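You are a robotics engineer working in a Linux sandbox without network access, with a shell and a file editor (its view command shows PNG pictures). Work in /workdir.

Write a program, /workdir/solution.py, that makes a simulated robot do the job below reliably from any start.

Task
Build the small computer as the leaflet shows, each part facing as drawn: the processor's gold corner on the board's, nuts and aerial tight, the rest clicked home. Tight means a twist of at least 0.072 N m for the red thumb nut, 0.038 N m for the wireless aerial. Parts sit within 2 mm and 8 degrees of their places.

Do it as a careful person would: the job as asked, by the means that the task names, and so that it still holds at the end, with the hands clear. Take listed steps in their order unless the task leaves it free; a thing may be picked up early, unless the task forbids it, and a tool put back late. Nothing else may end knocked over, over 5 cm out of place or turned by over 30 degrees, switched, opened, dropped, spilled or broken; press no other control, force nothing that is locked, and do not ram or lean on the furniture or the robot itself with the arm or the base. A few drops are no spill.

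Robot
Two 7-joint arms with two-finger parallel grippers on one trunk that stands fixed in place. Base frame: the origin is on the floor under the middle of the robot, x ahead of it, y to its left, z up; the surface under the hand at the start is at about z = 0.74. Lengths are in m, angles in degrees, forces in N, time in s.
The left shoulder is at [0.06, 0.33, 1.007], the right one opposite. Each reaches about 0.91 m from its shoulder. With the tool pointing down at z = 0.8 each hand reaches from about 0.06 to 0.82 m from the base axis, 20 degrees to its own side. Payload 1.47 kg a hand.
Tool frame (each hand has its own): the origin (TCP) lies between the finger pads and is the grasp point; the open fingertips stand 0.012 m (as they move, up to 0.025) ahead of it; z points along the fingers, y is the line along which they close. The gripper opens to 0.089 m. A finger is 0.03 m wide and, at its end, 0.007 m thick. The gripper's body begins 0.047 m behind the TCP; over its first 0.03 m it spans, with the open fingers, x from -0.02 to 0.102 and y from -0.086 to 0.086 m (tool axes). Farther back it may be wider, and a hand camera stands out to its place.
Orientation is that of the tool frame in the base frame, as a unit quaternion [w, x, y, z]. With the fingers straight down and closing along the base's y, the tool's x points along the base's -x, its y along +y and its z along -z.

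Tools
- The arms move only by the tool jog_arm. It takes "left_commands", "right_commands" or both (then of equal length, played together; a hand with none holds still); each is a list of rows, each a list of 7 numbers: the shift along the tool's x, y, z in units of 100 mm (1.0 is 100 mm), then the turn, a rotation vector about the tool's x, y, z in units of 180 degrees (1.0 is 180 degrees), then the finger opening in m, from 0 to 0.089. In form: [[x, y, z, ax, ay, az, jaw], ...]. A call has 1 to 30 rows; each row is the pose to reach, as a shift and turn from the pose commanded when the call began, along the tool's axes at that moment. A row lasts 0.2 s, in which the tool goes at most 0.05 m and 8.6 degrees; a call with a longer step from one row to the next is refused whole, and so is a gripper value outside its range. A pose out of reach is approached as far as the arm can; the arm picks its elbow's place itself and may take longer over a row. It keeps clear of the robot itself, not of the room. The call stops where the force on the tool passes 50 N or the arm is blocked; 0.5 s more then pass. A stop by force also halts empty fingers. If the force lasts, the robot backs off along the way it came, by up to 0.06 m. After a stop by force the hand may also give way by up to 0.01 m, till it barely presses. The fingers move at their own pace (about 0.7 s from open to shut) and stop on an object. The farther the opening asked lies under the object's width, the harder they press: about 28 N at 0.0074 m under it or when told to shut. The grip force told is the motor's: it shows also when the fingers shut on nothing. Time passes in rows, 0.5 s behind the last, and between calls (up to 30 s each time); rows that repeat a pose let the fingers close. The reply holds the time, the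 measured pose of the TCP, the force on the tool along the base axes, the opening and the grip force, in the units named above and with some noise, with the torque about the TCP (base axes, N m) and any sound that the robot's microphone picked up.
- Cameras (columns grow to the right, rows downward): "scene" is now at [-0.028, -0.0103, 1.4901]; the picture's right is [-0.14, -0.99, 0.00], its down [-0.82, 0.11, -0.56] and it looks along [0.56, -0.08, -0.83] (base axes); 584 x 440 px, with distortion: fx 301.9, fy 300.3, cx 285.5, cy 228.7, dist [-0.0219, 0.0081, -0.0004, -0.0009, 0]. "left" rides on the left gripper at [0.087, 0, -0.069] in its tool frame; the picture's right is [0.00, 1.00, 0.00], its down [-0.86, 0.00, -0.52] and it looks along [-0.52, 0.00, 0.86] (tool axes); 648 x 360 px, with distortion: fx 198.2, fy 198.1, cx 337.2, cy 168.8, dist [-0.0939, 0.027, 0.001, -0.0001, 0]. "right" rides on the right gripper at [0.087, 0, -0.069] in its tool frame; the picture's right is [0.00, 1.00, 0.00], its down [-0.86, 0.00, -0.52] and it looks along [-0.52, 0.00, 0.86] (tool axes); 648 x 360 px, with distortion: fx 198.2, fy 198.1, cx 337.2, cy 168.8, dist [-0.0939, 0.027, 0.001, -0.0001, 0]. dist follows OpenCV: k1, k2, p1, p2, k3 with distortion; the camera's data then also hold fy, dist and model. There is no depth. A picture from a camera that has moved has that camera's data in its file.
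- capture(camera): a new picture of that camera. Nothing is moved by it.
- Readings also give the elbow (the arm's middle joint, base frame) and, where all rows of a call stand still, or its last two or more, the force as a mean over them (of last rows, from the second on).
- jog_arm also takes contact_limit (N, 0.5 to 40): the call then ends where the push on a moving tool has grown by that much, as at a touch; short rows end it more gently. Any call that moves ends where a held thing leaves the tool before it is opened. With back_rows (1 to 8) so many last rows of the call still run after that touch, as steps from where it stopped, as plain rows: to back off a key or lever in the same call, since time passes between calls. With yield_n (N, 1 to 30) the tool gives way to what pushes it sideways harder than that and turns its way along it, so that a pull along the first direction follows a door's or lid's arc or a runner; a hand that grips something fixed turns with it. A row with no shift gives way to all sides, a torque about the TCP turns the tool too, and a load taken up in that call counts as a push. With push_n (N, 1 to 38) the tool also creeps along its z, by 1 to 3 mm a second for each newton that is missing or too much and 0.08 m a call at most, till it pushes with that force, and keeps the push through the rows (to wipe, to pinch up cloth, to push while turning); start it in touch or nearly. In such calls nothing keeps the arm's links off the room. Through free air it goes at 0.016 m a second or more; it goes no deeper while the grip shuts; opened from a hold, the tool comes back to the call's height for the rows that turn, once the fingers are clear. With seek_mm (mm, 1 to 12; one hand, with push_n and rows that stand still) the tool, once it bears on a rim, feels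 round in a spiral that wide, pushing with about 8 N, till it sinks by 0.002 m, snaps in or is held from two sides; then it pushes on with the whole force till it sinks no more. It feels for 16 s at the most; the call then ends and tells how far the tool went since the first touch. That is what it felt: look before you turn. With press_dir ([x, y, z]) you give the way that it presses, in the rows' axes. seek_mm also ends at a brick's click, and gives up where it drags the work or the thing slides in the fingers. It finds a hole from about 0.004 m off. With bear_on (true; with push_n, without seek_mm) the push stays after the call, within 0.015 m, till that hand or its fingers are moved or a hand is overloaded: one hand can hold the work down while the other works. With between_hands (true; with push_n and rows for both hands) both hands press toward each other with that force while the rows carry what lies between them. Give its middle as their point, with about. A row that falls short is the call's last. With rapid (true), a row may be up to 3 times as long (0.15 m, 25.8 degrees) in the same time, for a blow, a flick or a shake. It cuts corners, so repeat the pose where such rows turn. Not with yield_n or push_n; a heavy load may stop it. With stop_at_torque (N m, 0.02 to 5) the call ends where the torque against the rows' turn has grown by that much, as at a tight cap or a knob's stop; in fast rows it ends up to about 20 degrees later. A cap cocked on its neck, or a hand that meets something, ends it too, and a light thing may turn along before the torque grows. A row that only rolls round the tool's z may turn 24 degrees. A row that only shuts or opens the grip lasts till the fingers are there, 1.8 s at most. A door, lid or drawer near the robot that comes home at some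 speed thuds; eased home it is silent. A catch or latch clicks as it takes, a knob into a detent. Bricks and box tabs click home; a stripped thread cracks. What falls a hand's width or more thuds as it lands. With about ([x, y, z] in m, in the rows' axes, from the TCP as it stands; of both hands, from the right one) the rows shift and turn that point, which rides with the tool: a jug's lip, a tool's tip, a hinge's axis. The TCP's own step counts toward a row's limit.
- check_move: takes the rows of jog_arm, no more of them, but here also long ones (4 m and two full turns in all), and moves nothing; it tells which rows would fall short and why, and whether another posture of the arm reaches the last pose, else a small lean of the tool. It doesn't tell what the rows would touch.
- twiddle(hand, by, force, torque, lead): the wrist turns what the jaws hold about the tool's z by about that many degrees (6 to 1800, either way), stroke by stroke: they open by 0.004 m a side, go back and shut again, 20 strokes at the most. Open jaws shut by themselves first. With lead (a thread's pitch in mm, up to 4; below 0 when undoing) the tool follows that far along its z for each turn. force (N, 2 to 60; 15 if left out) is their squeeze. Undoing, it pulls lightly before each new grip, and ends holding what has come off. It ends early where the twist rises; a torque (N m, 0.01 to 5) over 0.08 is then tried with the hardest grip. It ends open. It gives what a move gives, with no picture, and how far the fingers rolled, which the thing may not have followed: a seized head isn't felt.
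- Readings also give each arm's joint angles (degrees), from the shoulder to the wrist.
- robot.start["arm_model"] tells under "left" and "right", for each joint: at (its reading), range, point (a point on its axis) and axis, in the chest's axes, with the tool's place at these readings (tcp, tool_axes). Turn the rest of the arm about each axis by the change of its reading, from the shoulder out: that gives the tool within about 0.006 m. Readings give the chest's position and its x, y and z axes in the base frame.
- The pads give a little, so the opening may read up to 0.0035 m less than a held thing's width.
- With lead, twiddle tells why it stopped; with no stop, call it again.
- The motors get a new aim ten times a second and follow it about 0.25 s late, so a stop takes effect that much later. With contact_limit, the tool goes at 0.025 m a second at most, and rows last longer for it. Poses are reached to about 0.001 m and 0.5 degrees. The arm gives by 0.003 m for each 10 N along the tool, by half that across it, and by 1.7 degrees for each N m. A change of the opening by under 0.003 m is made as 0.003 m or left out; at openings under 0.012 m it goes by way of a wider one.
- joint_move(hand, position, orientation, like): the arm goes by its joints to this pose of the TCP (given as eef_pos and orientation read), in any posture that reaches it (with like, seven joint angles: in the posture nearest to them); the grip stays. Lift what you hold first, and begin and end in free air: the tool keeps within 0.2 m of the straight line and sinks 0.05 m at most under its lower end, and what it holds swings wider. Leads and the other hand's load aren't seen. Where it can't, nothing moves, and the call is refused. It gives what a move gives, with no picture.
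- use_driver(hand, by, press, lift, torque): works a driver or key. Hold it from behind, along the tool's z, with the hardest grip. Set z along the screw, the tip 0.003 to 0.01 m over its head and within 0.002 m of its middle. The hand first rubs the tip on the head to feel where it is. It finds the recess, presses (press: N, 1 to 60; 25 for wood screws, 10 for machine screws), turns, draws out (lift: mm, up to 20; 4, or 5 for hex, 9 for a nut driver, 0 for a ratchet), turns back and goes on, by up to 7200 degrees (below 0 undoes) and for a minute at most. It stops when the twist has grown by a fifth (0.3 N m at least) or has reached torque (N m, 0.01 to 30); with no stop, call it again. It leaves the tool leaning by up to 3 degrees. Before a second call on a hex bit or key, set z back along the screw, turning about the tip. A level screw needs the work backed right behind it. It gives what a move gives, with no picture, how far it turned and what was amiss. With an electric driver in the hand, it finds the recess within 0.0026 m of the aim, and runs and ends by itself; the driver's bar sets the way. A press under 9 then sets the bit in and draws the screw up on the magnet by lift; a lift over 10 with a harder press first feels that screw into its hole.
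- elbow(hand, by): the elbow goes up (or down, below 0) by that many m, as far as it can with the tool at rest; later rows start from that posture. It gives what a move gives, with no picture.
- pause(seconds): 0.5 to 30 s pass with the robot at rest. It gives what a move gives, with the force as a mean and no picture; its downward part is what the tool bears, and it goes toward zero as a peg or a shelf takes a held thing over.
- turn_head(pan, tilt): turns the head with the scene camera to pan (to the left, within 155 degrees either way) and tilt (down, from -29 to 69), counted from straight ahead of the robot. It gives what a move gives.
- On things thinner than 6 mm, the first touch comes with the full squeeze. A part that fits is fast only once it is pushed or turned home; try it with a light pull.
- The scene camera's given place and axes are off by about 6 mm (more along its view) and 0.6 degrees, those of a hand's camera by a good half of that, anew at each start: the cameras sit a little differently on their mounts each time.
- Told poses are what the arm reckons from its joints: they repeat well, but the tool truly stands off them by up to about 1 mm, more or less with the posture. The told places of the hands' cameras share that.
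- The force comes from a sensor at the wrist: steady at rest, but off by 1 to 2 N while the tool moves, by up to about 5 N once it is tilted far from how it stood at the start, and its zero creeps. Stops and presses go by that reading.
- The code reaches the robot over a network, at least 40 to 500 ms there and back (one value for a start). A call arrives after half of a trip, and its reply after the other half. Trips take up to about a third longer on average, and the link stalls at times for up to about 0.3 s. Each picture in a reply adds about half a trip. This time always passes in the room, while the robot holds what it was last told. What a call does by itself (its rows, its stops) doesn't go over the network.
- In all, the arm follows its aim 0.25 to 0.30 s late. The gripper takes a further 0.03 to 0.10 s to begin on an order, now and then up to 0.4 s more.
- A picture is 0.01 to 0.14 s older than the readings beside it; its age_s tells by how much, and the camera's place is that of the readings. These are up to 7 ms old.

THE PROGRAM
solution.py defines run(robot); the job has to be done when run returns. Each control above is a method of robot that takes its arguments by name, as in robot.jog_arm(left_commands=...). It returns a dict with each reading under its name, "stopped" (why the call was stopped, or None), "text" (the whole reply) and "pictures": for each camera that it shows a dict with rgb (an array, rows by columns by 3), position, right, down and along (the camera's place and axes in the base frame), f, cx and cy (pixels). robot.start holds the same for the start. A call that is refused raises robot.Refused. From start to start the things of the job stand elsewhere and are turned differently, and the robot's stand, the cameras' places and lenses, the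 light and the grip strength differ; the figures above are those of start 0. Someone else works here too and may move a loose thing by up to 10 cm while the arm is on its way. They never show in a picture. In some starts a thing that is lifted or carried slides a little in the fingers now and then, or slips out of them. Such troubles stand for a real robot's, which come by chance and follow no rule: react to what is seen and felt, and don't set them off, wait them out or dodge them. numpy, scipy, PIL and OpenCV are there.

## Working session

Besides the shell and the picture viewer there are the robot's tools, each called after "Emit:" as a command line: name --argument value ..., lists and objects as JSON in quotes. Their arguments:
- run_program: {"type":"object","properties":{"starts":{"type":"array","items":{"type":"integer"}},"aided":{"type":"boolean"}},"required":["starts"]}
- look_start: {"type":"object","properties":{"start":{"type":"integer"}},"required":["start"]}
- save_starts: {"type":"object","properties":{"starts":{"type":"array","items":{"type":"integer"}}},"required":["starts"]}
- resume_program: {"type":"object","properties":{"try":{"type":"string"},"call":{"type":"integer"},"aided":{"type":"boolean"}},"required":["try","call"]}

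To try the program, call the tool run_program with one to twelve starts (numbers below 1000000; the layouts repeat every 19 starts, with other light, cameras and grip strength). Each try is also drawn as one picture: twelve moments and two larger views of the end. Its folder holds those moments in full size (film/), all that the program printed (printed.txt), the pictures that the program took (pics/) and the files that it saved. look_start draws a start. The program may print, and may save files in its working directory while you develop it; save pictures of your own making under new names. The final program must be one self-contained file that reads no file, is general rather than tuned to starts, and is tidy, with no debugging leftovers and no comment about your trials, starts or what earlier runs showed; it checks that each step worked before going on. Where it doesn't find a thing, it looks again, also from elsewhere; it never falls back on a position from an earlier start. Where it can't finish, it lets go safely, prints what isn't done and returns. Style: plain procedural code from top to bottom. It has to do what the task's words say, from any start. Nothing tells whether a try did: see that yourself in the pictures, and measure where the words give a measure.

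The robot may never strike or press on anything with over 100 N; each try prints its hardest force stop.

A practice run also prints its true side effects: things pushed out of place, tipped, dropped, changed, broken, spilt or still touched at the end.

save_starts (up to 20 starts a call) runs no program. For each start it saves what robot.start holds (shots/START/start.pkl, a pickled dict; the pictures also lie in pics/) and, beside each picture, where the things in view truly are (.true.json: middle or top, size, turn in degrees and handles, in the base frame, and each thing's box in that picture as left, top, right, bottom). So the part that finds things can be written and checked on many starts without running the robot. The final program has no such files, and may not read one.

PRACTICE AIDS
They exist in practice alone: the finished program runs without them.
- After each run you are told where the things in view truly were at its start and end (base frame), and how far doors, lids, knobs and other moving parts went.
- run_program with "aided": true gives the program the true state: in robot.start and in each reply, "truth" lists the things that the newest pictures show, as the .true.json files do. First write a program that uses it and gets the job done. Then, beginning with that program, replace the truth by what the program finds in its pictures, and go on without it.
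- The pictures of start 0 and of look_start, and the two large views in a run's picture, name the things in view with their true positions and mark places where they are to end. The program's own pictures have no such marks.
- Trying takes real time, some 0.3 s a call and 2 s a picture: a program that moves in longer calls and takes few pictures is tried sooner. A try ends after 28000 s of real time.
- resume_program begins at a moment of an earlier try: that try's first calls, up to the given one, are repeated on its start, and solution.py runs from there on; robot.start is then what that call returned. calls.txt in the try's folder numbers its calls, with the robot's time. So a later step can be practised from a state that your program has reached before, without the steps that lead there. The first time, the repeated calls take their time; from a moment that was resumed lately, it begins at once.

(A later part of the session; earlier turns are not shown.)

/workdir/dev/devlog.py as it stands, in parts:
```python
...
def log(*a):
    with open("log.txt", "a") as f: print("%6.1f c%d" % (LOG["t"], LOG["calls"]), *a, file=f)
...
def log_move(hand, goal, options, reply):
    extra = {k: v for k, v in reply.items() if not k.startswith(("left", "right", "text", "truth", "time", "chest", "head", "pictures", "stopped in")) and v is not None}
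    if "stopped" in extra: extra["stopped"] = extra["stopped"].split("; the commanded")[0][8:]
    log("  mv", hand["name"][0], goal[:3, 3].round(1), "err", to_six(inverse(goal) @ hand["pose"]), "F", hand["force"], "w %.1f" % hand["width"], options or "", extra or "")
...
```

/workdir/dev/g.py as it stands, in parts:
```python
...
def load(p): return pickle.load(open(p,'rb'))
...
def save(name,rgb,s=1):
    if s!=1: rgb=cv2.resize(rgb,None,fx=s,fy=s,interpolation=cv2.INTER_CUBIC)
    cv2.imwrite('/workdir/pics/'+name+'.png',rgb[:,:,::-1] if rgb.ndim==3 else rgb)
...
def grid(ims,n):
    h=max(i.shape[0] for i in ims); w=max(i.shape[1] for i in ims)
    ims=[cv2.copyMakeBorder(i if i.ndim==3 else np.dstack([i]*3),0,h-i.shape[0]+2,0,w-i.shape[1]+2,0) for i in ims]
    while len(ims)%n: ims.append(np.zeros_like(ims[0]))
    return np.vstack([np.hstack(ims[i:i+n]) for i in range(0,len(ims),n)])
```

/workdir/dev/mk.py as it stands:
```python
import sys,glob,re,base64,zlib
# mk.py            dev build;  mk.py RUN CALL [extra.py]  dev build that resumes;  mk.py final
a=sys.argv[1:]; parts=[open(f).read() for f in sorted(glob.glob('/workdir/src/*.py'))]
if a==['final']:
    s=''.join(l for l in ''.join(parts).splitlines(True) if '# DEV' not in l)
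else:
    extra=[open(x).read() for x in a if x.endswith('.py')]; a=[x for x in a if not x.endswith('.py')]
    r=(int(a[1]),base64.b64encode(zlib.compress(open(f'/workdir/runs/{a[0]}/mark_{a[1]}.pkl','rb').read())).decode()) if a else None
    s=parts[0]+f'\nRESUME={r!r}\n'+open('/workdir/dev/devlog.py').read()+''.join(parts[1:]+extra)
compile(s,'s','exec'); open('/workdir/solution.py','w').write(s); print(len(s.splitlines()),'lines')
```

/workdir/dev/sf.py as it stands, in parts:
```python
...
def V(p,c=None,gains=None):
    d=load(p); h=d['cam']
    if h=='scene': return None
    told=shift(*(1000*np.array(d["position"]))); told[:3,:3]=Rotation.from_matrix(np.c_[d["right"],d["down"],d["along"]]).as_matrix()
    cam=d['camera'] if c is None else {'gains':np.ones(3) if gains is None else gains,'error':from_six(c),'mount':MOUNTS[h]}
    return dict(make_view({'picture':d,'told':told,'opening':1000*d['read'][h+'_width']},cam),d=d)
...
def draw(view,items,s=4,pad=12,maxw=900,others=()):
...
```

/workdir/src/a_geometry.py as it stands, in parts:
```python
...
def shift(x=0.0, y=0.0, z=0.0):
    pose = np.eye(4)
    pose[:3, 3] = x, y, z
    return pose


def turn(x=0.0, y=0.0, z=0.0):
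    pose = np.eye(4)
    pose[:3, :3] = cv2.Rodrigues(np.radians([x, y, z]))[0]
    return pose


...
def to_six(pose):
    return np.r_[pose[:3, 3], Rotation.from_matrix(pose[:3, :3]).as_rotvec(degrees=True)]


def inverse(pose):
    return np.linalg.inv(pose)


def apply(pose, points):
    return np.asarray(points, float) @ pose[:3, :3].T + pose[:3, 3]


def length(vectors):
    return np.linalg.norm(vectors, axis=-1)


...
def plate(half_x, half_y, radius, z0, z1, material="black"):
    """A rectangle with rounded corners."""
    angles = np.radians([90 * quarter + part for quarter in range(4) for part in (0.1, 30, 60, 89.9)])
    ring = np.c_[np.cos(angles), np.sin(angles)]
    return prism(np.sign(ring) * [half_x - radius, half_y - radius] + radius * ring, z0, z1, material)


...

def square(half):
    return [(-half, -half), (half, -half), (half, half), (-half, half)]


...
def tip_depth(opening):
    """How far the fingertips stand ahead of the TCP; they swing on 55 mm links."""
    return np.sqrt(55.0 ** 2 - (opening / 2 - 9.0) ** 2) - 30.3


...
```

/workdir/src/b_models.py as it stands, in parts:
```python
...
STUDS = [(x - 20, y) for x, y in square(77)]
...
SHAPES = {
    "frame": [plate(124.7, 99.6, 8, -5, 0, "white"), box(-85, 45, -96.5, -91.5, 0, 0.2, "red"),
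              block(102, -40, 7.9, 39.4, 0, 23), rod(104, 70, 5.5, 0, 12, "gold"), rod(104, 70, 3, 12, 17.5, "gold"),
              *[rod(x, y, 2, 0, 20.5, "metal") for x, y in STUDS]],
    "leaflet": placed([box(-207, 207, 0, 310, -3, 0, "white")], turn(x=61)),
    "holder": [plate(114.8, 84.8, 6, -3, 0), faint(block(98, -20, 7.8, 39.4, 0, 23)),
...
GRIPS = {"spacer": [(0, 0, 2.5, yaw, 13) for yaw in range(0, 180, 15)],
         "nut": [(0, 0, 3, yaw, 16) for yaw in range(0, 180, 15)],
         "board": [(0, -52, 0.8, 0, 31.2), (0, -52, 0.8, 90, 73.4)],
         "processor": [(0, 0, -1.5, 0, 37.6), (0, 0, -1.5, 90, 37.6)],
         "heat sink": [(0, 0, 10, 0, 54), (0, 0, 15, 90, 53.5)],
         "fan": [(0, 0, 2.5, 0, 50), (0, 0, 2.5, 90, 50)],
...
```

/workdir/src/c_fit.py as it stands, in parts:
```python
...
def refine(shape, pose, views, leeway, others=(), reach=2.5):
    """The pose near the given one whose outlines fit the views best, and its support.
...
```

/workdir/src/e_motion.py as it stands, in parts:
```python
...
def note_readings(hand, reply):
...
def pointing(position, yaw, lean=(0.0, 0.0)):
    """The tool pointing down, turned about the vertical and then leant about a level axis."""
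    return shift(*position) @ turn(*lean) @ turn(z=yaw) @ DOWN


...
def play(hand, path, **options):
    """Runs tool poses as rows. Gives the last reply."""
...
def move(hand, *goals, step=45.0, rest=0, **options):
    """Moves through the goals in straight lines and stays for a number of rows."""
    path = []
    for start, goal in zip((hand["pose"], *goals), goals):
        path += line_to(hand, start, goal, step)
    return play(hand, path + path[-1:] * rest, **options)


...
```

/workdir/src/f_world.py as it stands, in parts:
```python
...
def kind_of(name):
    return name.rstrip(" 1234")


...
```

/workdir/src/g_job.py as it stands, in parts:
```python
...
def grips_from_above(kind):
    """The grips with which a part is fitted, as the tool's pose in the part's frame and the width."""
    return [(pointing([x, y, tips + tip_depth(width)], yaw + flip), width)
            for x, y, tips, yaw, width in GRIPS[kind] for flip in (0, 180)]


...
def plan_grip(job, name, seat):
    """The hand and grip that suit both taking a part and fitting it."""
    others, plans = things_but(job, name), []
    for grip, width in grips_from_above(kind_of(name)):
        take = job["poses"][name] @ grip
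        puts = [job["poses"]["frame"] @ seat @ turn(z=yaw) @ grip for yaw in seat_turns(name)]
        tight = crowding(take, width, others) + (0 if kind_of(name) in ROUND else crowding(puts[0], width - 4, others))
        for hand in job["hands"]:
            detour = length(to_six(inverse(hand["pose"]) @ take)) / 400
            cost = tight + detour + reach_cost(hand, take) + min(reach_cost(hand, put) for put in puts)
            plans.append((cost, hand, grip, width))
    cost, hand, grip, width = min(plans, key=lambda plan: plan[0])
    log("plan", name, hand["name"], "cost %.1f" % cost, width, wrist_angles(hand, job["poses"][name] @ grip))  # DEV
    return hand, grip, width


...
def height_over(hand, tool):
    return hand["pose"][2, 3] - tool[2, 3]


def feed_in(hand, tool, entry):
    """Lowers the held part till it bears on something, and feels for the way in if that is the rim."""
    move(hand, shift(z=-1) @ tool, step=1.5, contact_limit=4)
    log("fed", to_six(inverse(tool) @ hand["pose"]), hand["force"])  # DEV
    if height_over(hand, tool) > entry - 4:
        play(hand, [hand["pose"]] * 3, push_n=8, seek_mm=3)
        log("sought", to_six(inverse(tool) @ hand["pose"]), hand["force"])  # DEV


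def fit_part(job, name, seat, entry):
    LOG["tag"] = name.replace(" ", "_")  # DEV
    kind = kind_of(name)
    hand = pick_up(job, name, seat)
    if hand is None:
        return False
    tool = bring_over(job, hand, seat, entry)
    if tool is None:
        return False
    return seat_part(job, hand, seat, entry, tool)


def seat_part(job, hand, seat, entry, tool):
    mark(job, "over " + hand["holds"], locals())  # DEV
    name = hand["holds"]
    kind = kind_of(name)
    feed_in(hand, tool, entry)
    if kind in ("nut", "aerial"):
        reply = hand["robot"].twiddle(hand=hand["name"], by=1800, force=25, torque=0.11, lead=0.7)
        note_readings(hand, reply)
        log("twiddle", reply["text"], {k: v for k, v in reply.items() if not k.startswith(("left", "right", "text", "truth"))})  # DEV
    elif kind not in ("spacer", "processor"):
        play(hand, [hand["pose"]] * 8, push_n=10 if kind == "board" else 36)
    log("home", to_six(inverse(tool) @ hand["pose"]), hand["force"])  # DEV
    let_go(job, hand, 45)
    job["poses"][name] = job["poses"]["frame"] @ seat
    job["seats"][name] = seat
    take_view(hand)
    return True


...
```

```bash
cd /workdir && cut -c1-260 runs/012_start3/log.txt | grep -v view | awk '!/  mv/ || /stop|push|seek|sound/' ; tail -12 runs/012_start3/log.txt | cut -c1-200
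```

```text
   0.0 c53 MARK over spacer 1
 117.1 c54   mv l [319.8  80.5 778.7] err [ -0.79   0.5  -21.65  -0.01  -0.1    0.08] F [-0.1  0.   0.5] w 12.4 {'contact_limit': 4} {'stopped': 'in row 6 (left hand): the force on the tool changed by as much as was asked'}
 117.1 c54 fed [ -0.78   0.5  -20.65  -0.01  -0.1    0.08] [-0.1  0.   0.5]
 124.3 c55   mv l [320.3  79.8 800.4] err [ 2.09 -0.02 20.89 -0.16 -0.16 -0.32] F [-0.59  0.06  6.08] w 12.4 {'push_n': 8, 'seek_mm': 3} {'stopped': 'in row 3 (left hand): it sank and bears again, or is held from two sides', 'the left tool went since the first
 124.3 c55 sought [ 1.27  0.49  0.24 -0.18 -0.26 -0.25] [-0.59  0.06  6.08]
 124.3 c55 home [ 1.27  0.49  0.24 -0.18 -0.26 -0.25] [-0.59  0.06  6.08]
 127.5 c58 MARK step spacer
 127.5 c58 plan spacer 2 left cost 0.8 13 [150.    -0.    -0.01]
 133.1 c60 fit spacer 2 [ 0.25 -0.6  -0.09  0.02  0.04  0.  ] edges 0.95 colours 0.98
 133.1 c60 plan spacer 2 left cost 0.2 13 [150.     0.02   0.03]
 139.2 c64 closed spacer 2 12.0 13 [-0.35 -0.1   0.13  0.14  0.04 -0.02] [-0.01  0.06 -0.1 ]
 144.8 c67 load spacer 2 [-0.31  0.01  0.22 -0.   -0.26 -0.  ] edges 0.90 colours 1.00 12.0
 144.8 c67 assembly frame [-1.6  -0.29  0.22 -0.06 -0.02 -0.17] edges 0.96
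 148.2 c70 MARK over spacer 2
 152.5 c71 fed [-0.42  0.38  0.59 -0.26 -0.18  0.13] [-0.1  0.   0. ]
 152.5 c71 home [-0.42  0.38  0.59 -0.26 -0.18  0.13] [-0.1  0.   0. ]
 155.7 c74 MARK step spacer
 155.7 c74 plan spacer 3 right cost 6.7 13 [-105.      0.01    0.02]
 168.5 c78 fit spacer 3 [ 1.44  7.82 -0.02 -0.   -0.   -0.  ] edges 0.17 colours 0.00
 185.8 c85 spot spacer [([266.0, 238.0], 0.9), ([185.0, 169.0], 0.68), ([185.0, 346.0], 0.67), ([185.0, 325.0], 0.67), ([185.0, 304.0], 0.67), ([185.0, 274.0], 0.67), ([185.0, 364.0], 0.66), ([185.0, 289.0], 0.65)]
 185.8 c85 fit spacer 3 [-0.2   0.11 -0.01 -0.03  0.03 -0.  ] edges 0.92 colours 0.71
 185.8 c85 plan spacer 3 left cost 1.4 13 [165.    -0.03   0.03]
 191.6 c87 fit spacer 3 [-0.45 -0.04 -0.09  0.01  0.05 -0.  ] edges 0.95 colours 0.95
 191.6 c87 plan spacer 3 left cost 0.9 13 [165.    -0.02   0.08]
 197.8 c91 closed spacer 3 12.8 13 [ 0.56 -0.86  0.16  0.11  0.14 -0.06] [-0.18  0.08  0.05]
 202.9 c94 load spacer 3 [-0.45  0.02  0.4  -0.   -0.43  0.  ] edges 0.90 colours 0.99 12.8
 202.9 c94 assembly frame [-0.39  0.03 -0.14 -0.07  0.03  0.13] edges 0.74
 206.3 c97 MARK over spacer 3
 210.6 c98 fed [-0.39  0.12 -0.05  0.07  0.31  0.03] [-0.6  0.3  2.1]
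 210.6 c98 home [-0.39  0.12 -0.05  0.07  0.31  0.03] [-0.6  0.3  2.1]
 213.7 c101 MARK step spacer
 213.7 c101 plan spacer 4 left cost 41.2 13 [105.    -0.01   0.  ]
 217.9 c103 fit spacer 4 [-0.17  0.58 -0.01  0.   -0.    0.  ] edges 0.86 colours 0.95
 217.9 c103 plan spacer 4 left cost 39.3 13 [105.  -0.  -0.]
 222.4 c105   mv l [359.6 325.4 770.1] err [-1.03  0.55 -2.49  0.02 -0.16  0.21] F [-0.3  2.4  3.5] w 23.2 {'contact_limit': 6} {'stopped': 'in row 6 (left hand): the force on the tool changed by as much as was asked'}
 213.7 c100   mv l [474.7 -69.3 822.5] err [ 0.14  0.43 -0.4   0.04  0.11 -0.  ] F [-0.5  0.1  0.1] w 20.8  
 213.7 c101 view 9 left
 213.7 c101 MARK step spacer
 213.7 c101 plan spacer 4 left cost 41.2 13 [105.    -0.01   0.  ]
 217.9 c102   mv l [359.8 324.8 800.6] err [-0.51  0.25 -1.28 -0.14 -0.19 -0.37] F [-0.3  0.2  0.2] w 23.6  
 217.9 c103 view 10 left
 217.9 c103 fit spacer 4 [-0.17  0.58 -0.01  0.   -0.    0.  ] edges 0.86 colours 0.95
 217.9 c103 plan spacer 4 left cost 39.3 13 [105.  -0.  -0.]
 220.4 c104   mv l [359.6 325.4 786.6] err [ 0.21 -2.12 -3.39  0.28  0.36  0.21] F [0.1 1.4 8.3] w 23.6  
 222.4 c105   mv l [359.6 325.4 770.1] err [-1.03  0.55 -2.49  0.02 -0.16  0.21] F [-0.3  2.4  3.5] w 23.2 {'contact_limit': 6} {'stopped': 'in row 6 (left hand): the force on the tool changed by as m
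 223.7 c106   mv l [358.8 326.2 772.6] err [-0.47  1.01 -0.1  -0.3  -0.2  -0.16] F [-0.78  3.11  3.8 ] w 31.2  
 225.6 c107   mv l [358.  326.2 822.7] err [ 1.07  0.09  0.89  0.09 -0.07  0.16] F [-0.2  0.2  0.3] w 31.2  
```

View /workdir/runs/012_start3/film.png

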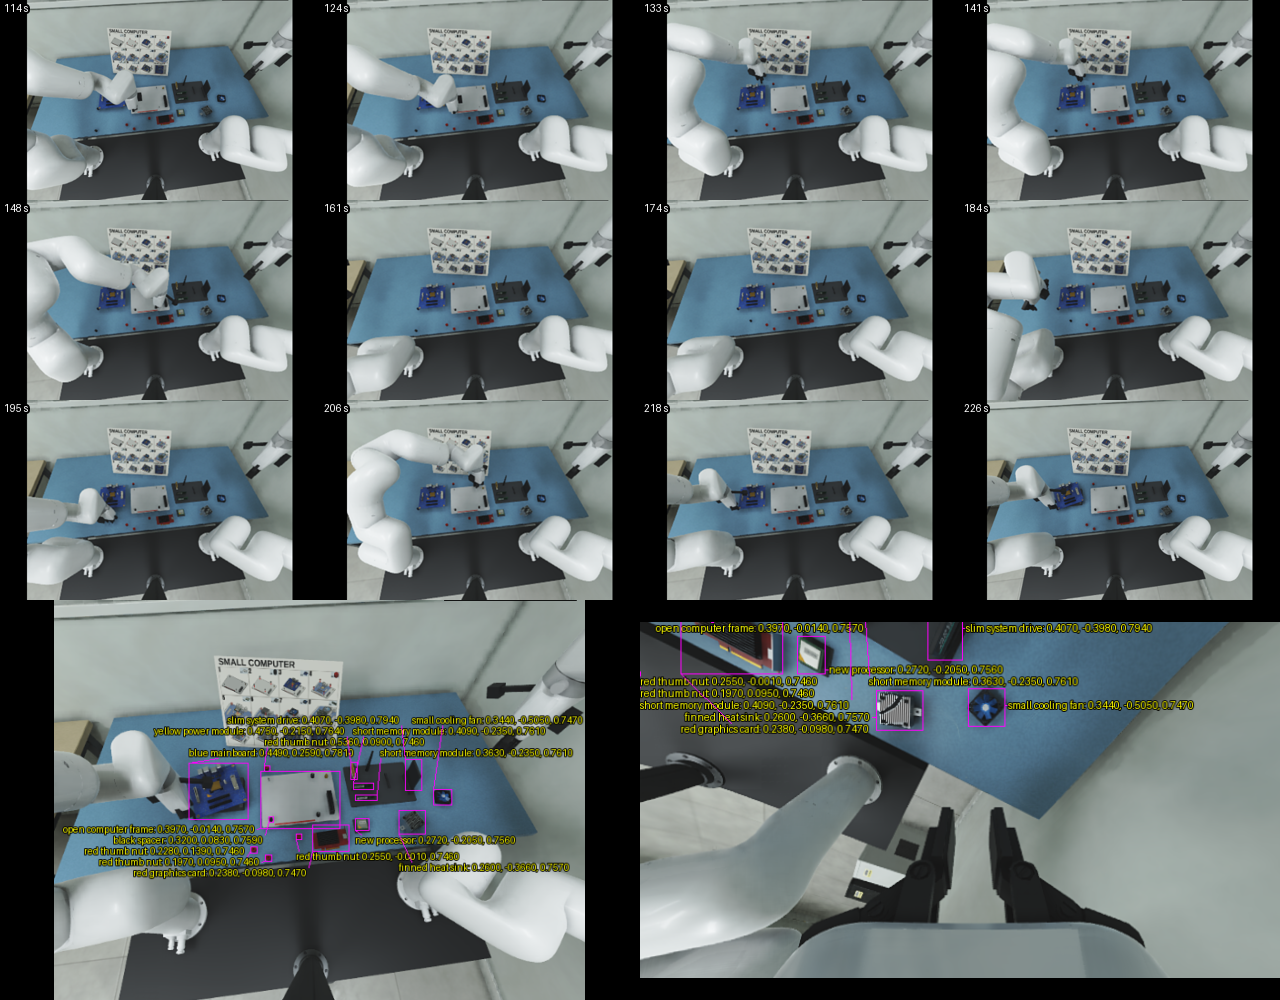

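```bash
cd /workdir/dev && export OMP_NUM_THREADS=1 && cat > t2.py <<'E'
from sf import *
ims=[]
for p in ['010_start3/snap_019_spacer_1','010_start3/snap_022_spacer_2']:
    v=V(f'/workdir/runs/{p}.pkl'); d=v['d']
    F=pickle.load(open('/workdir/runs/010_start3/mark_41.pkl','rb'))[0]['poses']['frame']
    oth=[(SHAPES['spacer'],v['tool']@d['load'])]
    for lee in ([3,3,.6,.2,.2,2],[3,3,.1,.03,.03,2],[1,1,.3,.1,.1,.2]):
        f,e=refine(SHAPES['frame'],F,[v],lee,oth); print(to_six(inverse(F)@f),e, apply(f,[*STUDS[0],20])-apply(F,[*STUDS[0],20]), apply(f,[*STUDS[1],20])-apply(F,[*STUDS[1],20]))
    ims.append(draw(v,[(SHAPES['frame'],F)]+oth,3,maxw=1300))
save('a',grid(ims,1))
E
python3 t2.py
```

```text
[1.42 0.22 0.18 0.11 0.16 0.13] 0.8616312466895834 [-0.02 -1.65  0.3 ] [ 0.32 -1.64 -0.12]
[1.59 0.48 0.07 0.01 0.01 0.08] 0.8335856874631734 [ 0.34 -1.71  0.07] [ 0.57 -1.71  0.03]
[1.43 0.24 0.24 0.06 0.09 0.07] 0.8629835501058719 [ 0.1  -1.56  0.31] [ 0.3  -1.56  0.07]
[ 0.1  -0.06  0.17 -0.   -0.03  0.02] 0.958315984608376 [-0.08 -0.11  0.12] [-0.04 -0.11  0.21]
[ 0.06 -0.    0.05  0.   -0.01  0.02] 0.9591106823492332 [-0.04 -0.08  0.04] [ 0.01 -0.08  0.06]
[ 0.09 -0.04  0.14  0.   -0.03  0.02] 0.9624772184091723 [-0.07 -0.1   0.09] [-0.03 -0.1   0.16]
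```

View /workdir/pics/a.png

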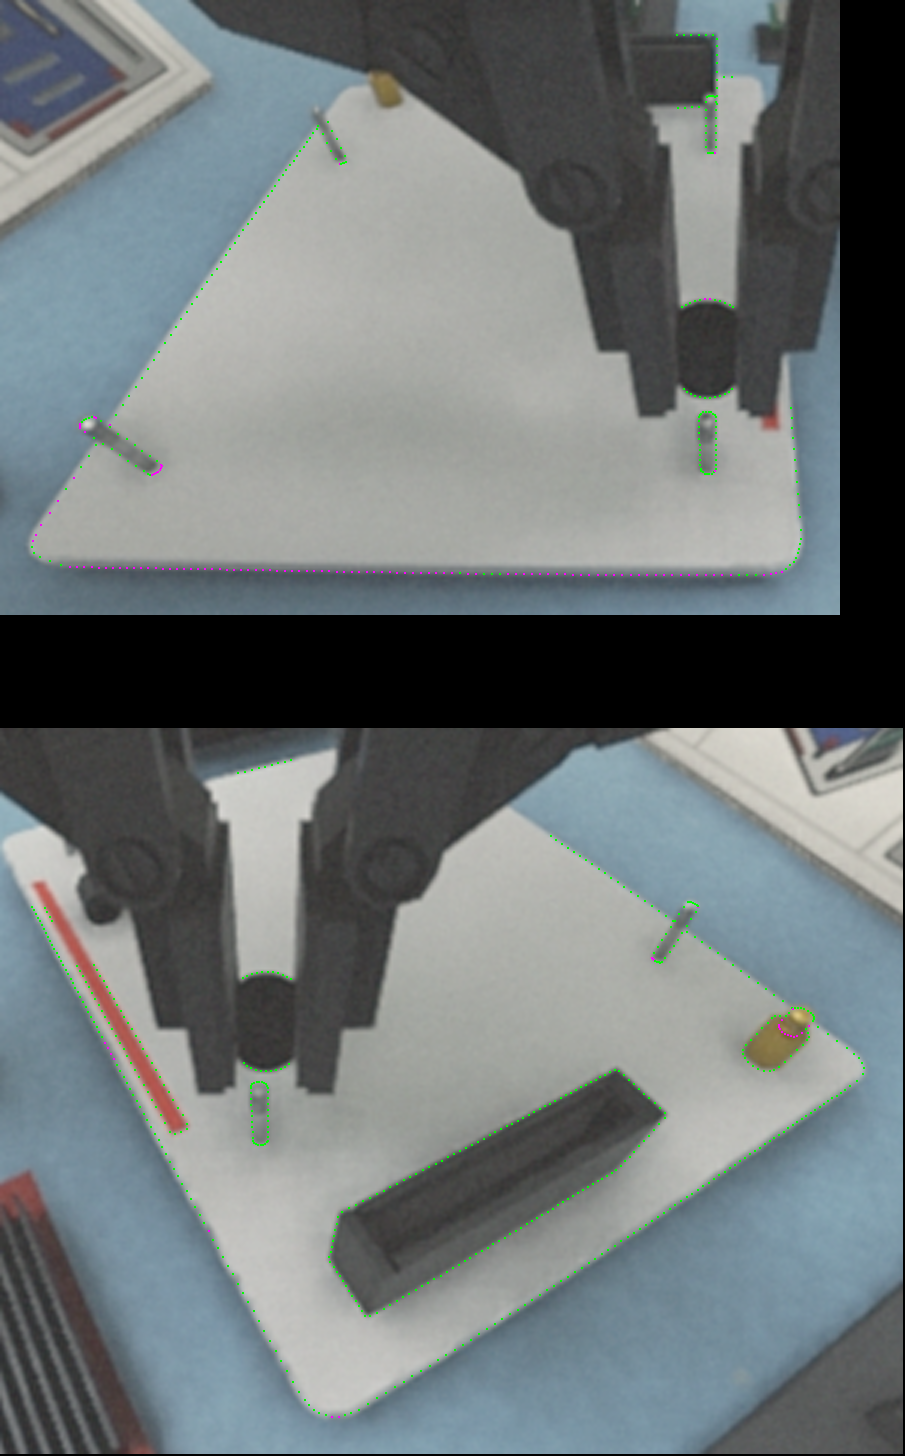

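```bash
cd /workdir && python3 - <<'E'
p='src/a_geometry.py'; s=open(p).read()
s=s.replace('''def square(half):''','''def top_only(solid):
    """A solid whose outline shows clearly only along its top."""
    return dict(solid, edges=np.split(solid["edges"], 3)[1])


def square(half):''')
open(p,'w').write(s)
p='src/b_models.py'; s=open(p).read()
s=s.replace('[plate(124.7, 99.6, 8, -5, 0, "white"),','[top_only(plate(124.7, 99.6, 8, -5, 0, "white")),')
open(p,'w').write(s)
p='src/g_job.py'; s=open(p).read()
s=s.replace('''    return [(pointing([x, y, tips + tip_depth(width)], yaw + flip), width)
            for x, y, tips, yaw, width in GRIPS[kind] for flip in (0, 180)]''','''    return [(pointing([x, y, tips + tip_depth(width)], yaw + flip) @ shift(slide), width)
            for x, y, tips, yaw, width in GRIPS[kind] for flip in (0, 180)
            for slide in ((0, -9, 9) if kind == "spacer" else (0,))]''')
s=s.replace('''cost = tight + detour +''','''cost = tight + detour + length(grip[:2, 3]) / 3 +''')
open(p,'w').write(s)
E
python3 dev/mk.py 012_start3 101; cat > dev/lg.sh <<'E'
#!/bin/bash
# lg.sh RUN [from-call]: the log without plain moves
awk -v f=${2:-0} -v t=${3:-99999} '{c=substr($2,2)+0} c>=f && c<=t && !/ view / && (!/  mv/ || /stop|push|seek|sound|heard/)' /workdir/runs/$1/log.txt | sed -e 's/the force on the tool changed by as much as was asked/contact/; s/  */ /g' | cut -c1-${W:-250}
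E
chmod +x dev/lg.sh
```

```text
1106 lines
```

Emit:
resume_program --try "012_start3" --call 101 --aided true

```text
start 3: the program ran to its end; ended at 362 s after 51 calls; force stops 0; side effects: none; picture: runs/013_start3/film.png
truly, at the start (base frame, m): open computer frame middle [0.397, -0.014, 0.757], turned -90.0 degrees; blue mainboard middle [0.432, 0.23, 0.781], turned -90.0 degrees; new processor middle [0.272, -0.205, 0.756], turned -90.0 degrees; black spacer middle [0.561, 0.177, 0.747], turned -7.0 degrees; black spacer middle [0.55, 0.265, 0.747], turned -28.0 degrees; black spacer middle [0.212, 0.322, 0.747], turned -24.0 degrees; black spacer middle [0.359, 0.326, 0.747], turned 170.0 degrees; red thumb nut middle [0.228, 0.139, 0.746], turned 35.0 degrees; red thumb nut middle [0.536, 0.09, 0.746], turned 162.0 degrees; red thumb nut middle [0.255, -0.001, 0.746], turned 160.0 degrees; red thumb nut middle [0.197, 0.095, 0.746], turned -98.0 degrees; short memory module middle [0.363, -0.235, 0.761], turned -90.0 degrees; short memory module middle [0.409, -0.235, 0.761], turned -90.0 degrees; finned heat sink middle [0.26, -0.366, 0.757], turned -69.0 degrees; small cooling fan middle [0.344, -0.505, 0.747], turned 76.0 degrees; yellow power module middle [0.475, -0.215, 0.764], turned -90.0 degrees
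truly, at the end (base frame, m): open computer frame middle [0.396, -0.014, 0.757], turned -89.0 degrees; blue mainboard middle [0.395, 0.006, 0.782], turned -89.0 degrees; new processor middle [0.272, -0.205, 0.756], turned -90.0 degrees; black spacer middle [0.319, -0.072, 0.759], turned -97.0 degrees; black spacer middle [0.318, 0.082, 0.759], turned 66.0 degrees; red thumb nut middle [0.228, 0.139, 0.746], turned 35.0 degrees; red thumb nut middle [0.318, 0.082, 0.776], turned -177.0 degrees; red thumb nut middle [0.255, -0.001, 0.746], turned 160.0 degrees; red thumb nut middle [0.197, 0.095, 0.746], turned -98.0 degrees; short memory module middle [0.363, -0.235, 0.761], turned -90.0 degrees; short memory module middle [0.409, -0.235, 0.761], turned -90.0 degrees; finned heat sink middle [0.26, -0.366, 0.757], turned -69.0 degrees; small cooling fan middle [0.344, -0.505, 0.747], turned 76.0 degrees; yellow power module middle [0.475, -0.215, 0.764], turned -90.0 degrees; red graphics card middle [0.238, -0.098, 0.747], turned 91.0 degrees; slim system drive middle [0.407, -0.398, 0.794], turned -90.0 degrees
```

```bash
cd /workdir && W=330 dev/lg.sh 013_start3 | grep -v "^left\|^right\|^chest\|^head"; tail -8 runs/013_start3/log.txt | cut -c1-700
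```

```text
 0.0 c101 MARK step spacer
 0.0 c101 plan spacer 4 left cost 7.7 13 [90. -0.01 0. ]
 218.3 c103 fit spacer 4 [-0.36 0.74 -0.01 0. -0. -0. ] edges 0.87 colours 0.96
 218.3 c103 plan spacer 4 left cost 6.5 13 [90. -0. 0.]
 224.9 c107 closed spacer 4 12.8 13 [ 0.59 -0.91 -0.01 0.08 0.08 0.08] [-0.21 0.22 0.27]
 231.5 c110 load spacer 4 [-0.77 0. 0.36 -0. -0.96 0. ] edges 0.91 colours 0.99 12.8
 231.5 c110 assembly frame [ 0.16 0.14 -0.05 0.01 -0.05 -0.25] edges 0.90
 234.9 c113 MARK over spacer 4
 239.3 c114 fed [ 0.37 0.73 -0.18 -0.18 0.04 0.32] [-0.3 0.6 2.6]
 239.3 c114 home [ 0.37 0.73 -0.18 -0.18 0.04 0.32] [-0.3 0.6 2.6]
 242.4 c117 MARK step board
 242.4 c117 plan board left cost 20.6 73.4 [179.91 -0.12 0.07]
 245.1 c119 fit board [-0.39 -0.04 0.08 0.06 -0.27 0.06] edges 0.90 colours 0.79
 245.1 c119 plan board left cost 20.4 73.4 [179.98 -0.06 -0.2 ]
 251.6 c123 closed board 73.2 73.4 [-0.22 -0.59 -0.18 -0.06 0.2 0.14] [-0.41 0.56 1. ]
 255.9 c126 load board [ 0.04 0.07 -0.02 -0.08 -0.08 -0.04] edges 0.80 colours 0.78 73.2
 255.9 c126 assembly frame [ 0.67 -0.78 0.18 -0. 0.04 0.32] edges 0.97
 259.4 c129 MARK over board
 262.1 c130 mv l [344.6 5. 784.6] err [-0.05 0.05 -1.09 -0.12 0.12 0.05] F [ 0.8 -0.1 -1.3] w 73.2 {'contact_limit': 4} {'stopped': 'in row 9 (left hand): contact'}
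 262.1 c130 fed [-0.05 0.05 -0.09 -0.12 0.12 0.05] [ 0.8 -0.1 -1.3]
 264.4 c131 mv l [344.6 4.9 785.7] err [ 0.3 0.2 0.1 -0. 0.34 0.11] F [-0.77 2.85 6.91] w 73.2 {'push_n': 10} 
 264.4 c131 home [ 0.25 0.26 0.01 -0.12 0.46 0.17] [-0.77 2.85 6.91]
 268.2 c134 MARK step nut
 268.2 c134 plan nut 1 left cost 0.7 16 [150. 0.01 -0.01]
 271.2 c136 fit nut 1 [ 0.23 -0.75 -0.05 -0.01 -0. 0. ] edges 0.96 colours 0.97
 271.2 c136 plan nut 1 left cost 0.2 16 [150. -0. -0.01]
 277.0 c140 closed nut 1 15.6 16 [-0.55 0.24 0.24 0.23 -0.05 -0.02] [0.04 0.33 0.39]
 283.6 c143 load nut 1 [ 0.27 0.06 0.58 -0. 0.4 -0. ] edges 0.94 colours 1.00 15.6
 283.6 c143 assembly frame [-0.69 0.63 -0.1 0.04 0.05 0.02] edges 0.86
 287.0 c146 MARK over nut 1
 288.7 c147 mv l [319.4 82.9 794.5] err [ 0.11 0.16 -5.14 -0.28 -0.43 -0.19] F [0.2 0.3 0.6] w 15.2 {'contact_limit': 4} {'stopped': 'in row 5 (left hand): contact'}
 288.7 c147 fed [ 0.1 0.16 -4.14 -0.28 -0.43 -0.19] [0.2 0.3 0.6]
 296.0 c148 mv l [319.6 83. 799.6] err [-1.57 -2.52 0.29 -0.24 0.24 0. ] F [-0.42 1.16 7.93] w 14.8 {'push_n': 8, 'seek_mm': 3} {'stopped': 'in row 3 (left hand): it sank and bears again, or is held from two sides', 'the left tool went since the first touch': [-0.0027, -0.0012, -0.0003]}
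 296.0 c148 sought [-1.48 -2.36 -3.84 -0.52 -0.19 -0.19] [-0.42 1.16 7.93]
 358.7 c149 twiddle time: 358.7
fingers rolled: 1190.0
strokes: 7 {'stopped': None, 'time': 358.7, 'chest position': [-0.0001, -0.0, 1.0069], 'chest axes': [[1.0, 0.0, 0.0], [0.0, 1.0, 0.0], [0.0, 0.0, 1.0]], 'head pan, tilt': [-6.8, 61.6], 'fingers rolled': 1190.0, 'strokes': 7, 'pictures': {}}
 358.7 c149 home [ -0.79 -1.45 -1.44 0.45 -0.58 -70.09] [-0.13 0.23 0.17]
chest axes: [[1.0, 0.0, 0.0], [0.0, 1.0, 0.0], [0.0, 0.0, 1.0]]
head pan, tilt: [-6.8, 61.6]
fingers rolled: 1190.0
strokes: 7 {'stopped': None, 'time': 358.7, 'chest position': [-0.0001, -0.0, 1.0069], 'chest axes': [[1.0, 0.0, 0.0], [0.0, 1.0, 0.0], [0.0, 0.0, 1.0]], 'head pan, tilt': [-6.8, 61.6], 'fingers rolled': 1190.0, 'strokes': 7, 'pictures': {}}
 358.7 c149 home [ -0.79  -1.45  -1.44   0.45  -0.58 -70.09] [-0.13  0.23  0.17]
 360.0 c150   mv l [318.   82.1 796.9] err [ 0.  0.  0.  0. -0. -0.] F [-0.16  0.25  0.17] w 32.0  
 361.7 c151   mv l [318.   82.6 841.9] err [-0.08 -0.79 -0.79  0.   -0.    0.  ] F [0.  0.2 0.2] w 32.0  
 361.7 c152 view 8 left
```

```bash
cd /workdir && grep -E "^c14[6-9]|joints allow|left_joint" runs/013_start3/texts.txt | tail -16; python3 - <<'E'
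p='src/g_job.py'; s=open(p).read()
s=s.replace('''    if height_over(hand, tool) > entry - 4:''','''    if height_over(hand, tool) > entry - 4 and kind_of(hand["holds"]) not in ("nut", "aerial", "processor"):''')
a=s.index('''        reply = hand["robot"].twiddle('''); b=s.index('''    elif kind not in ("spacer", "processor"):''')
s=s[:a]+'''        screw_on(hand, tool)
'''+s[b:]
s=s.replace('''def fit_part(''','''def screw_on(hand, tool):
    for _ in range(2):
        play(hand, [hand["pose"] @ turn(z=angle) for angle in range(15, 121, 15)], push_n=4)
        log("turned", to_six(inverse(tool) @ hand["pose"]), hand["force"], hand["reply"].get(hand["name"] + " joints allow a turn about the tool's z of"))  # DEV
    down = hand["pose"]
    move(hand, shift(z=2.5) @ down, rest=2)
    log("pulled", to_six(inverse(tool) @ hand["pose"]), hand["force"])  # DEV
    move(hand, down, rest=2)
    for _ in range(4):
        reply = hand["robot"].twiddle(hand=hand["name"], by=1800, force=25, torque=0.11, lead=0.7)
        note_readings(hand, reply)
        log_move(hand, tool, "twiddle stop", reply)  # DEV
        if reply["stopped"]:
            break


def fit_part(''')
open(p,'w').write(s)
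E
python3 dev/mk.py 013_start3 146
```

```text
left joints allow a turn about the tool's z of: [300.0, -80.0]
c146 jog_arm time: 287.0
left_joint angles: [4.2, -3.8, 40.1, 151.8, 4.9, 30.8, 130.7]
left joints allow a turn about the tool's z of: [300.0, -80.0]
c147 jog_arm time: 288.7
left_joint angles: [4.0, -3.1, 40.1, 151.9, 3.9, 30.1, 131.4]
left joints allow a turn about the tool's z of: [300.0, -40.0]
c148 jog_arm time: 296.0
left_joint angles: [4.4, -3.2, 40.3, 152.1, 3.6, 30.0, 132.1]
left joints allow a turn about the tool's z of: [310.0, -40.0]
c149 twiddle time: 358.7
left_joint angles: [25.8, -2.0, 18.2, 152.1, 2.0, 29.5, -157.3]
left_joint angles: [25.8, -2.0, 18.2, 152.1, 2.0, 29.5, -157.3]
left joints allow a turn about the tool's z of: [10.0, -330.0]
left_joint angles: [26.5, -10.0, 17.6, 150.2, 5.3, 39.1, -159.8]
left joints allow a turn about the tool's z of: [20.0, -360.0]
1120 lines
```

Emit:
resume_program --try "013_start3" --call 146 --aided true

```text
start 3: the program ran to its end; ended at 1355 s after 225 calls; force stops 0; side effects: none; picture: runs/014_start3/film.png
truly, at the start (base frame, m): open computer frame middle [0.397, -0.014, 0.757], turned -90.0 degrees; blue mainboard middle [0.432, 0.23, 0.781], turned -90.0 degrees; new processor middle [0.272, -0.205, 0.756], turned -90.0 degrees; black spacer middle [0.561, 0.177, 0.747], turned -7.0 degrees; black spacer middle [0.55, 0.265, 0.747], turned -28.0 degrees; black spacer middle [0.212, 0.322, 0.747], turned -24.0 degrees; black spacer middle [0.359, 0.326, 0.747], turned 170.0 degrees; red thumb nut middle [0.228, 0.139, 0.746], turned 35.0 degrees; red thumb nut middle [0.536, 0.09, 0.746], turned 162.0 degrees; red thumb nut middle [0.255, -0.001,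 0.746], turned 160.0 degrees; red thumb nut middle [0.197, 0.095, 0.746], turned -98.0 degrees; short memory module middle [0.363, -0.235, 0.761], turned -90.0 degrees; short memory module middle [0.409, -0.235, 0.761], turned -90.0 degrees; finned heat sink middle [0.26, -0.366, 0.757], turned -69.0 degrees; small cooling fan middle [0.344, -0.505, 0.747], turned 76.0 degrees; yellow power module middle [0.475, -0.215, 0.764], turned -90.0 degrees
truly, at the end (base frame, m): open computer frame middle [0.391, -0.021, 0.757], turned -90.0 degrees; blue mainboard middle [0.39, -0.001, 0.782], turned -90.0 degrees; red thumb nut middle [0.314, -0.078, 0.774], turned -32.0 degrees; red thumb nut middle [0.314, 0.076, 0.774], turned -87.0 degrees; red thumb nut middle [0.468, -0.078, 0.774], turned 125.0 degrees; red thumb nut middle [0.468, 0.076, 0.774], turned -19.0 degrees; short memory module middle [0.353, -0.006, 0.777], turned -96.0 degrees; short memory module middle [0.326, -0.002, 0.785], turned -89.0 degrees; finned heat sink middle [0.404, -0.001, 0.794], turned -90.0 degrees; small cooling fan middle [0.404, -0.001, 0.814], turned -89.0 degrees; yellow power module middle [0.391, -0.065, 0.79], turned -89.0 degrees; red graphics card middle [0.238, -0.098, 0.747], turned 91.0 degrees; slim system drive middle [0.352, -0.123, 0.805], turned -90.0 degrees; wireless aerial middle [0.462, -0.125, 0.816], turned -118.0 degrees; leaflet middle [0.72, 0.018, 0.873], turned -101.0 degrees
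```

```bash
cd /workdir && W=300 dev/lg.sh 014_start3 0 222 | grep -v "plan \|MARK step\| fit \|closed"
```

```text
 0.0 c146 MARK over nut 1
 288.6 c147 mv l [319.4 82.9 794.5] err [ 0. 0.36 -5.14 -0.28 -0.43 -0.19] F [ 0.3 -0.5 -1.9] w 15.2 {'contact_limit': 4} {'stopped': 'in row 5 (left hand): contact'}
 288.6 c147 fed [ 0. 0.36 -4.14 -0.28 -0.43 -0.19] [ 0.3 -0.5 -1.9]
 290.9 c148 mv l [319.8 82.9 799.6] err [ 0.79 0.59 0.21 -0.07 -0.27 0.19] F [-0.3 -0.4 4.9] w 14.8 {'push_n': 4} 
 290.9 c148 turned [ -0.9 0.75 -3.94 -0.38 -0.21 120. ] [-0.3 -0.4 4.9] [180.0, -160.0]
 293.2 c149 mv l [320.2 82. 799.4] err [ 0.67 0.63 0.5 -0.1 -0.16 -0.04] F [-1.3 -1.6 3.5] w 14.8 {'push_n': 4} 
 293.2 c149 turned [ -0.7 -0.15 -3.44 0.13 -0.21 -120.03] [-1.3 -1.6 3.5] [60.0, -280.0]
 294.5 c150 pulled [ -0.7 -0.15 -3.44 0.13 -0.21 -120.03] [ 0.67 -3.57 -2.32]
 355.2 c152 mv l [319.4 82.9 795.5] err [ -0.3 -0.25 -1.74 -0.42 -0.41 -79.33] F [-0.13 0.29 0.16] w 24.0 twiddle stop {'fingers rolled': 940.0, 'strokes': 6}
 414.9 c153 mv l [319.4 82.9 795.5] err [ 0.1 0.15 -0.24 -0.33 -1.01 -68.92] F [-0.14 0.09 0.01] w 24.0 twiddle stop {'fingers rolled': 910.0, 'strokes': 6}
 436.9 c154 mv l [319.4 82.9 795.5] err [ 0.3 0.16 0.06 0.27 -0.99 -158.76] F [-0.06 0. -0.02] w 24.0 twiddle stop {'stopped': 't at the wrist rose to the torque asked for', 'fingers rolled': 83.0, 'strokes': 3}
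 436.9 c154 home [ 0.3 0.16 0.06 0.27 -0.99 -158.76] [-0.06 0. -0.02]
 454.3 c166 load nut 2 [-0.15 0.07 0.14 -0.01 -0.01 -0. ] edges 0.95 colours 1.00 16.0
 454.3 c166 assembly frame [-0.09 -0.14 -0.13 -0.04 0.01 -0.23] edges 0.95
 457.8 c169 MARK over nut 2
 459.5 c170 mv l [320.3 -71.4 794.6] err [-0. 0.42 -4.97 -0.2 -0.12 -0.03] F [ 0. 0. -0.1] w 16.0 {'contact_limit': 4} {'stopped': 'in row 5 (left hand): contact'}
 459.5 c170 fed [ 0. 0.41 -3.97 -0.2 -0.12 -0.03] [ 0. 0. -0.1]
 461.8 c171 mv l [319.9 -71.2 799.6] err [-0.04 -0.14 0.2 -0.14 -0.33 0.51] F [-0.6 1.1 2.2] w 16.0 {'push_n': 4} 
 461.8 c171 turned [ 0.14 0.45 -3.77 0.01 -0.21 120.48] [-0.6 1.1 2.2] [30.0, -360.0]
 463.2 c172 mv l [319.8 -71.3 799.4] err [ -2.6 -0.49 -0.31 0.53 -0.03 -80.44] F [-4.1 2.9 1.2] w 15.6 {'push_n': 4} 
 463.2 c172 turned [ 1. 2.96 -4.07 -0.39 0.38 160.04] [-4.1 2.9 1.2] [0.0, -360.0]
 464.5 c173 pulled [ 0.69 2.21 -4.07 -0.03 0.41 160.04] [-3.76 -1.89 -4.75]
 524.8 c175 mv l [320.3 -71.4 795.6] err [ 0.02 1.44 -1.57 0.5 -0.5 140.89] F [-0.23 0.09 0.19] w 24.0 twiddle stop {'fingers rolled': 880.0, 'strokes': 6}
 584.2 c176 mv l [320.3 -71.4 795.6] err [ -0.5 2.55 -0.06 1.59 -0.66 131.41] F [-0.5 0.25 0.12] w 24.0 twiddle stop {'fingers rolled': 890.0, 'strokes': 6}
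 618.1 c177 mv l [320.3 -71.4 795.6] err [ -0.55 3.27 -0.56 0.62 1.17 -18.65] F [-0.07 0.24 0.33] w 24.0 twiddle stop {'stopped': 't at the wrist rose to the torque asked for', 'fingers rolled': 244.0, 'strokes': 4}
 618.1 c177 home [ -0.55 3.27 -0.56 0.62 1.17 -18.65] [-0.07 0.24 0.33]
 634.8 c189 load nut 3 [-0.08 -0.01 0.06 -0. -0.28 0. ] edges 0.93 colours 1.00 15.6
 634.8 c189 assembly frame [-0.76 -2.61 -0.09 -0.11 0.12 -0.69] edges 0.84
 638.2 c192 MARK over nut 3
 639.9 c193 mv l [470.8 -70.5 793.8] err [ 0.11 -0.01 -5.64 0.04 0.07 -0.07] F [0.2 0. 0.5] w 15.6 {'contact_limit': 4} {'stopped': 'in row 5 (left hand): contact'}
 639.9 c193 fed [ 0.11 -0.01 -4.64 0.04 0.07 -0.07] [0.2 0. 0.5]
 642.2 c194 mv l [470.9 -70.6 799.4] err [-1.18 -0.62 0.2 0.16 0.12 0.36] F [ 1.1 -0.1 2.8] w 15.6 {'push_n': 4} 
 642.2 c194 turned [ 1.24 -0.73 -4.44 0.07 0.24 120.29] [ 1.1 -0.1 2.8] [90.0, -330.0]
 644.2 c195 mv l [472.2 -70.9 799.2] err [ -2.7 -4.43 1.2 0.55 0.32 -25.98] F [-6.7 0.1 2.6] w 14.8 {'push_n': 4} 
 644.2 c195 turned [ -1.27 3.82 -3.24 0.49 -0.54 -145.68] [-6.7 0.1 2.6] [0.0, -360.0]
 645.5 c196 pulled [ -1. 2.68 -3.44 0.29 -0.62 -145.85] [-3.98 -2.34 -1.3 ]
 705.6 c198 mv l [470.8 -70.5 794.8] err [ -1.64 3.04 0.66 -0.13 0.42 -165.71] F [-0.32 0.24 0.19] w 24.0 twiddle stop {'fingers rolled': 880.0, 'strokes': 6}
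 773.1 c199 mv l [470.8 -70.5 794.8] err [ -1.56 3.4 2.06 0.09 -0.07 136.83] F [-0.22 0.02 0.19] w 22.8 twiddle stop {'fingers rolled': 782.0, 'strokes': 8}
 819.8 c200 mv l [470.8 -70.5 794.8] err [ -1.42 4.1 1.96 -0.14 -0.1 -93.72] F [ 0.21 -0.6 -0.4 ] w 24.0 twiddle stop {'stopped': 't at the wrist rose to the torque asked for', 'fingers rolled': 315.0, 'strokes': 6}
 819.8 c200 home [ -1.42 4.1 1.96 -0.14 -0.1 -93.72] [ 0.21 -0.6 -0.4 ]
 839.3 c212 load nut 4 [-0.15 0.06 0.36 -0. 0.05 -0. ] edges 0.86 colours 0.99 16.0
 839.3 c212 assembly frame [-0.43 -2.96 -0.02 0.01 0.04 -0.71] edges 0.83
 842.7 c215 MARK over nut 4
 844.5 c216 mv l [470.8 82.8 794.6] err [ 0.22 -0.3 -5.34 -0.14 -0.37 0.01] F [-0.5 0.4 0.6] w 15.6 {'contact_limit': 4} {'stopped': 'in row 6 (left hand): contact'}
 844.5 c216 fed [ 0.21 -0.3 -4.34 -0.14 -0.37 0.01] [-0.5 0.4 0.6]
 846.8 c217 mv l [470.8 83.2 799.9] err [ 1.21 0.38 0.7 -0.27 -0.19 0.28] F [-3.7 0.1 5.1] w 15.6 {'push_n': 4} 
 846.8 c217 turned [ -0.72 0.56 -3.65 -0.44 -0.48 120.29] [-3.7 0.1 5.1] [150.0, -270.0]
 849.1 c218 mv l [470.4 82. 799.2] err [ 1.34 0.47 0.31 -0.28 -0.19 -0.02] F [-2.9 1.2 4. ] w 14.8 {'push_n': 4} 
 849.1 c218 turned [ -0.98 -0.84 -3.35 0.27 0.03 -119.73] [-2.9 1.2 4. ] [30.0, -360.0]
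 850.4 c219 pulled [ -0.89 -0.79 -3.25 0.3 -0.1 -120.06] [-2.24 0.07 -1.08]
 910.5 c221 mv l [470.8 82.8 795.6] err [ -0.61 -0.06 -2.05 0.01 -0.19 -109.33] F [-0.37 0.31 0.45] w 24.0 twiddle stop {'fingers rolled': 910.0, 'strokes': 6}
 987.5 c222 mv l [470.8 82.8 795.6] err [ -1.73 -0.55 -0.05 0.63 0.25 161.8 ] F [-0.61 0.02 0.23] w 24.0 twiddle stop {'stopped': 't at the wrist rose to the torque asked for', 'fingers rolled': 1043.0, 'strokes': 8}
 987.5 c222 home [ -1.73 -0.55 -0.05 0.63 0.25 161.8 ] [-0.61 0.02 0.23]
```

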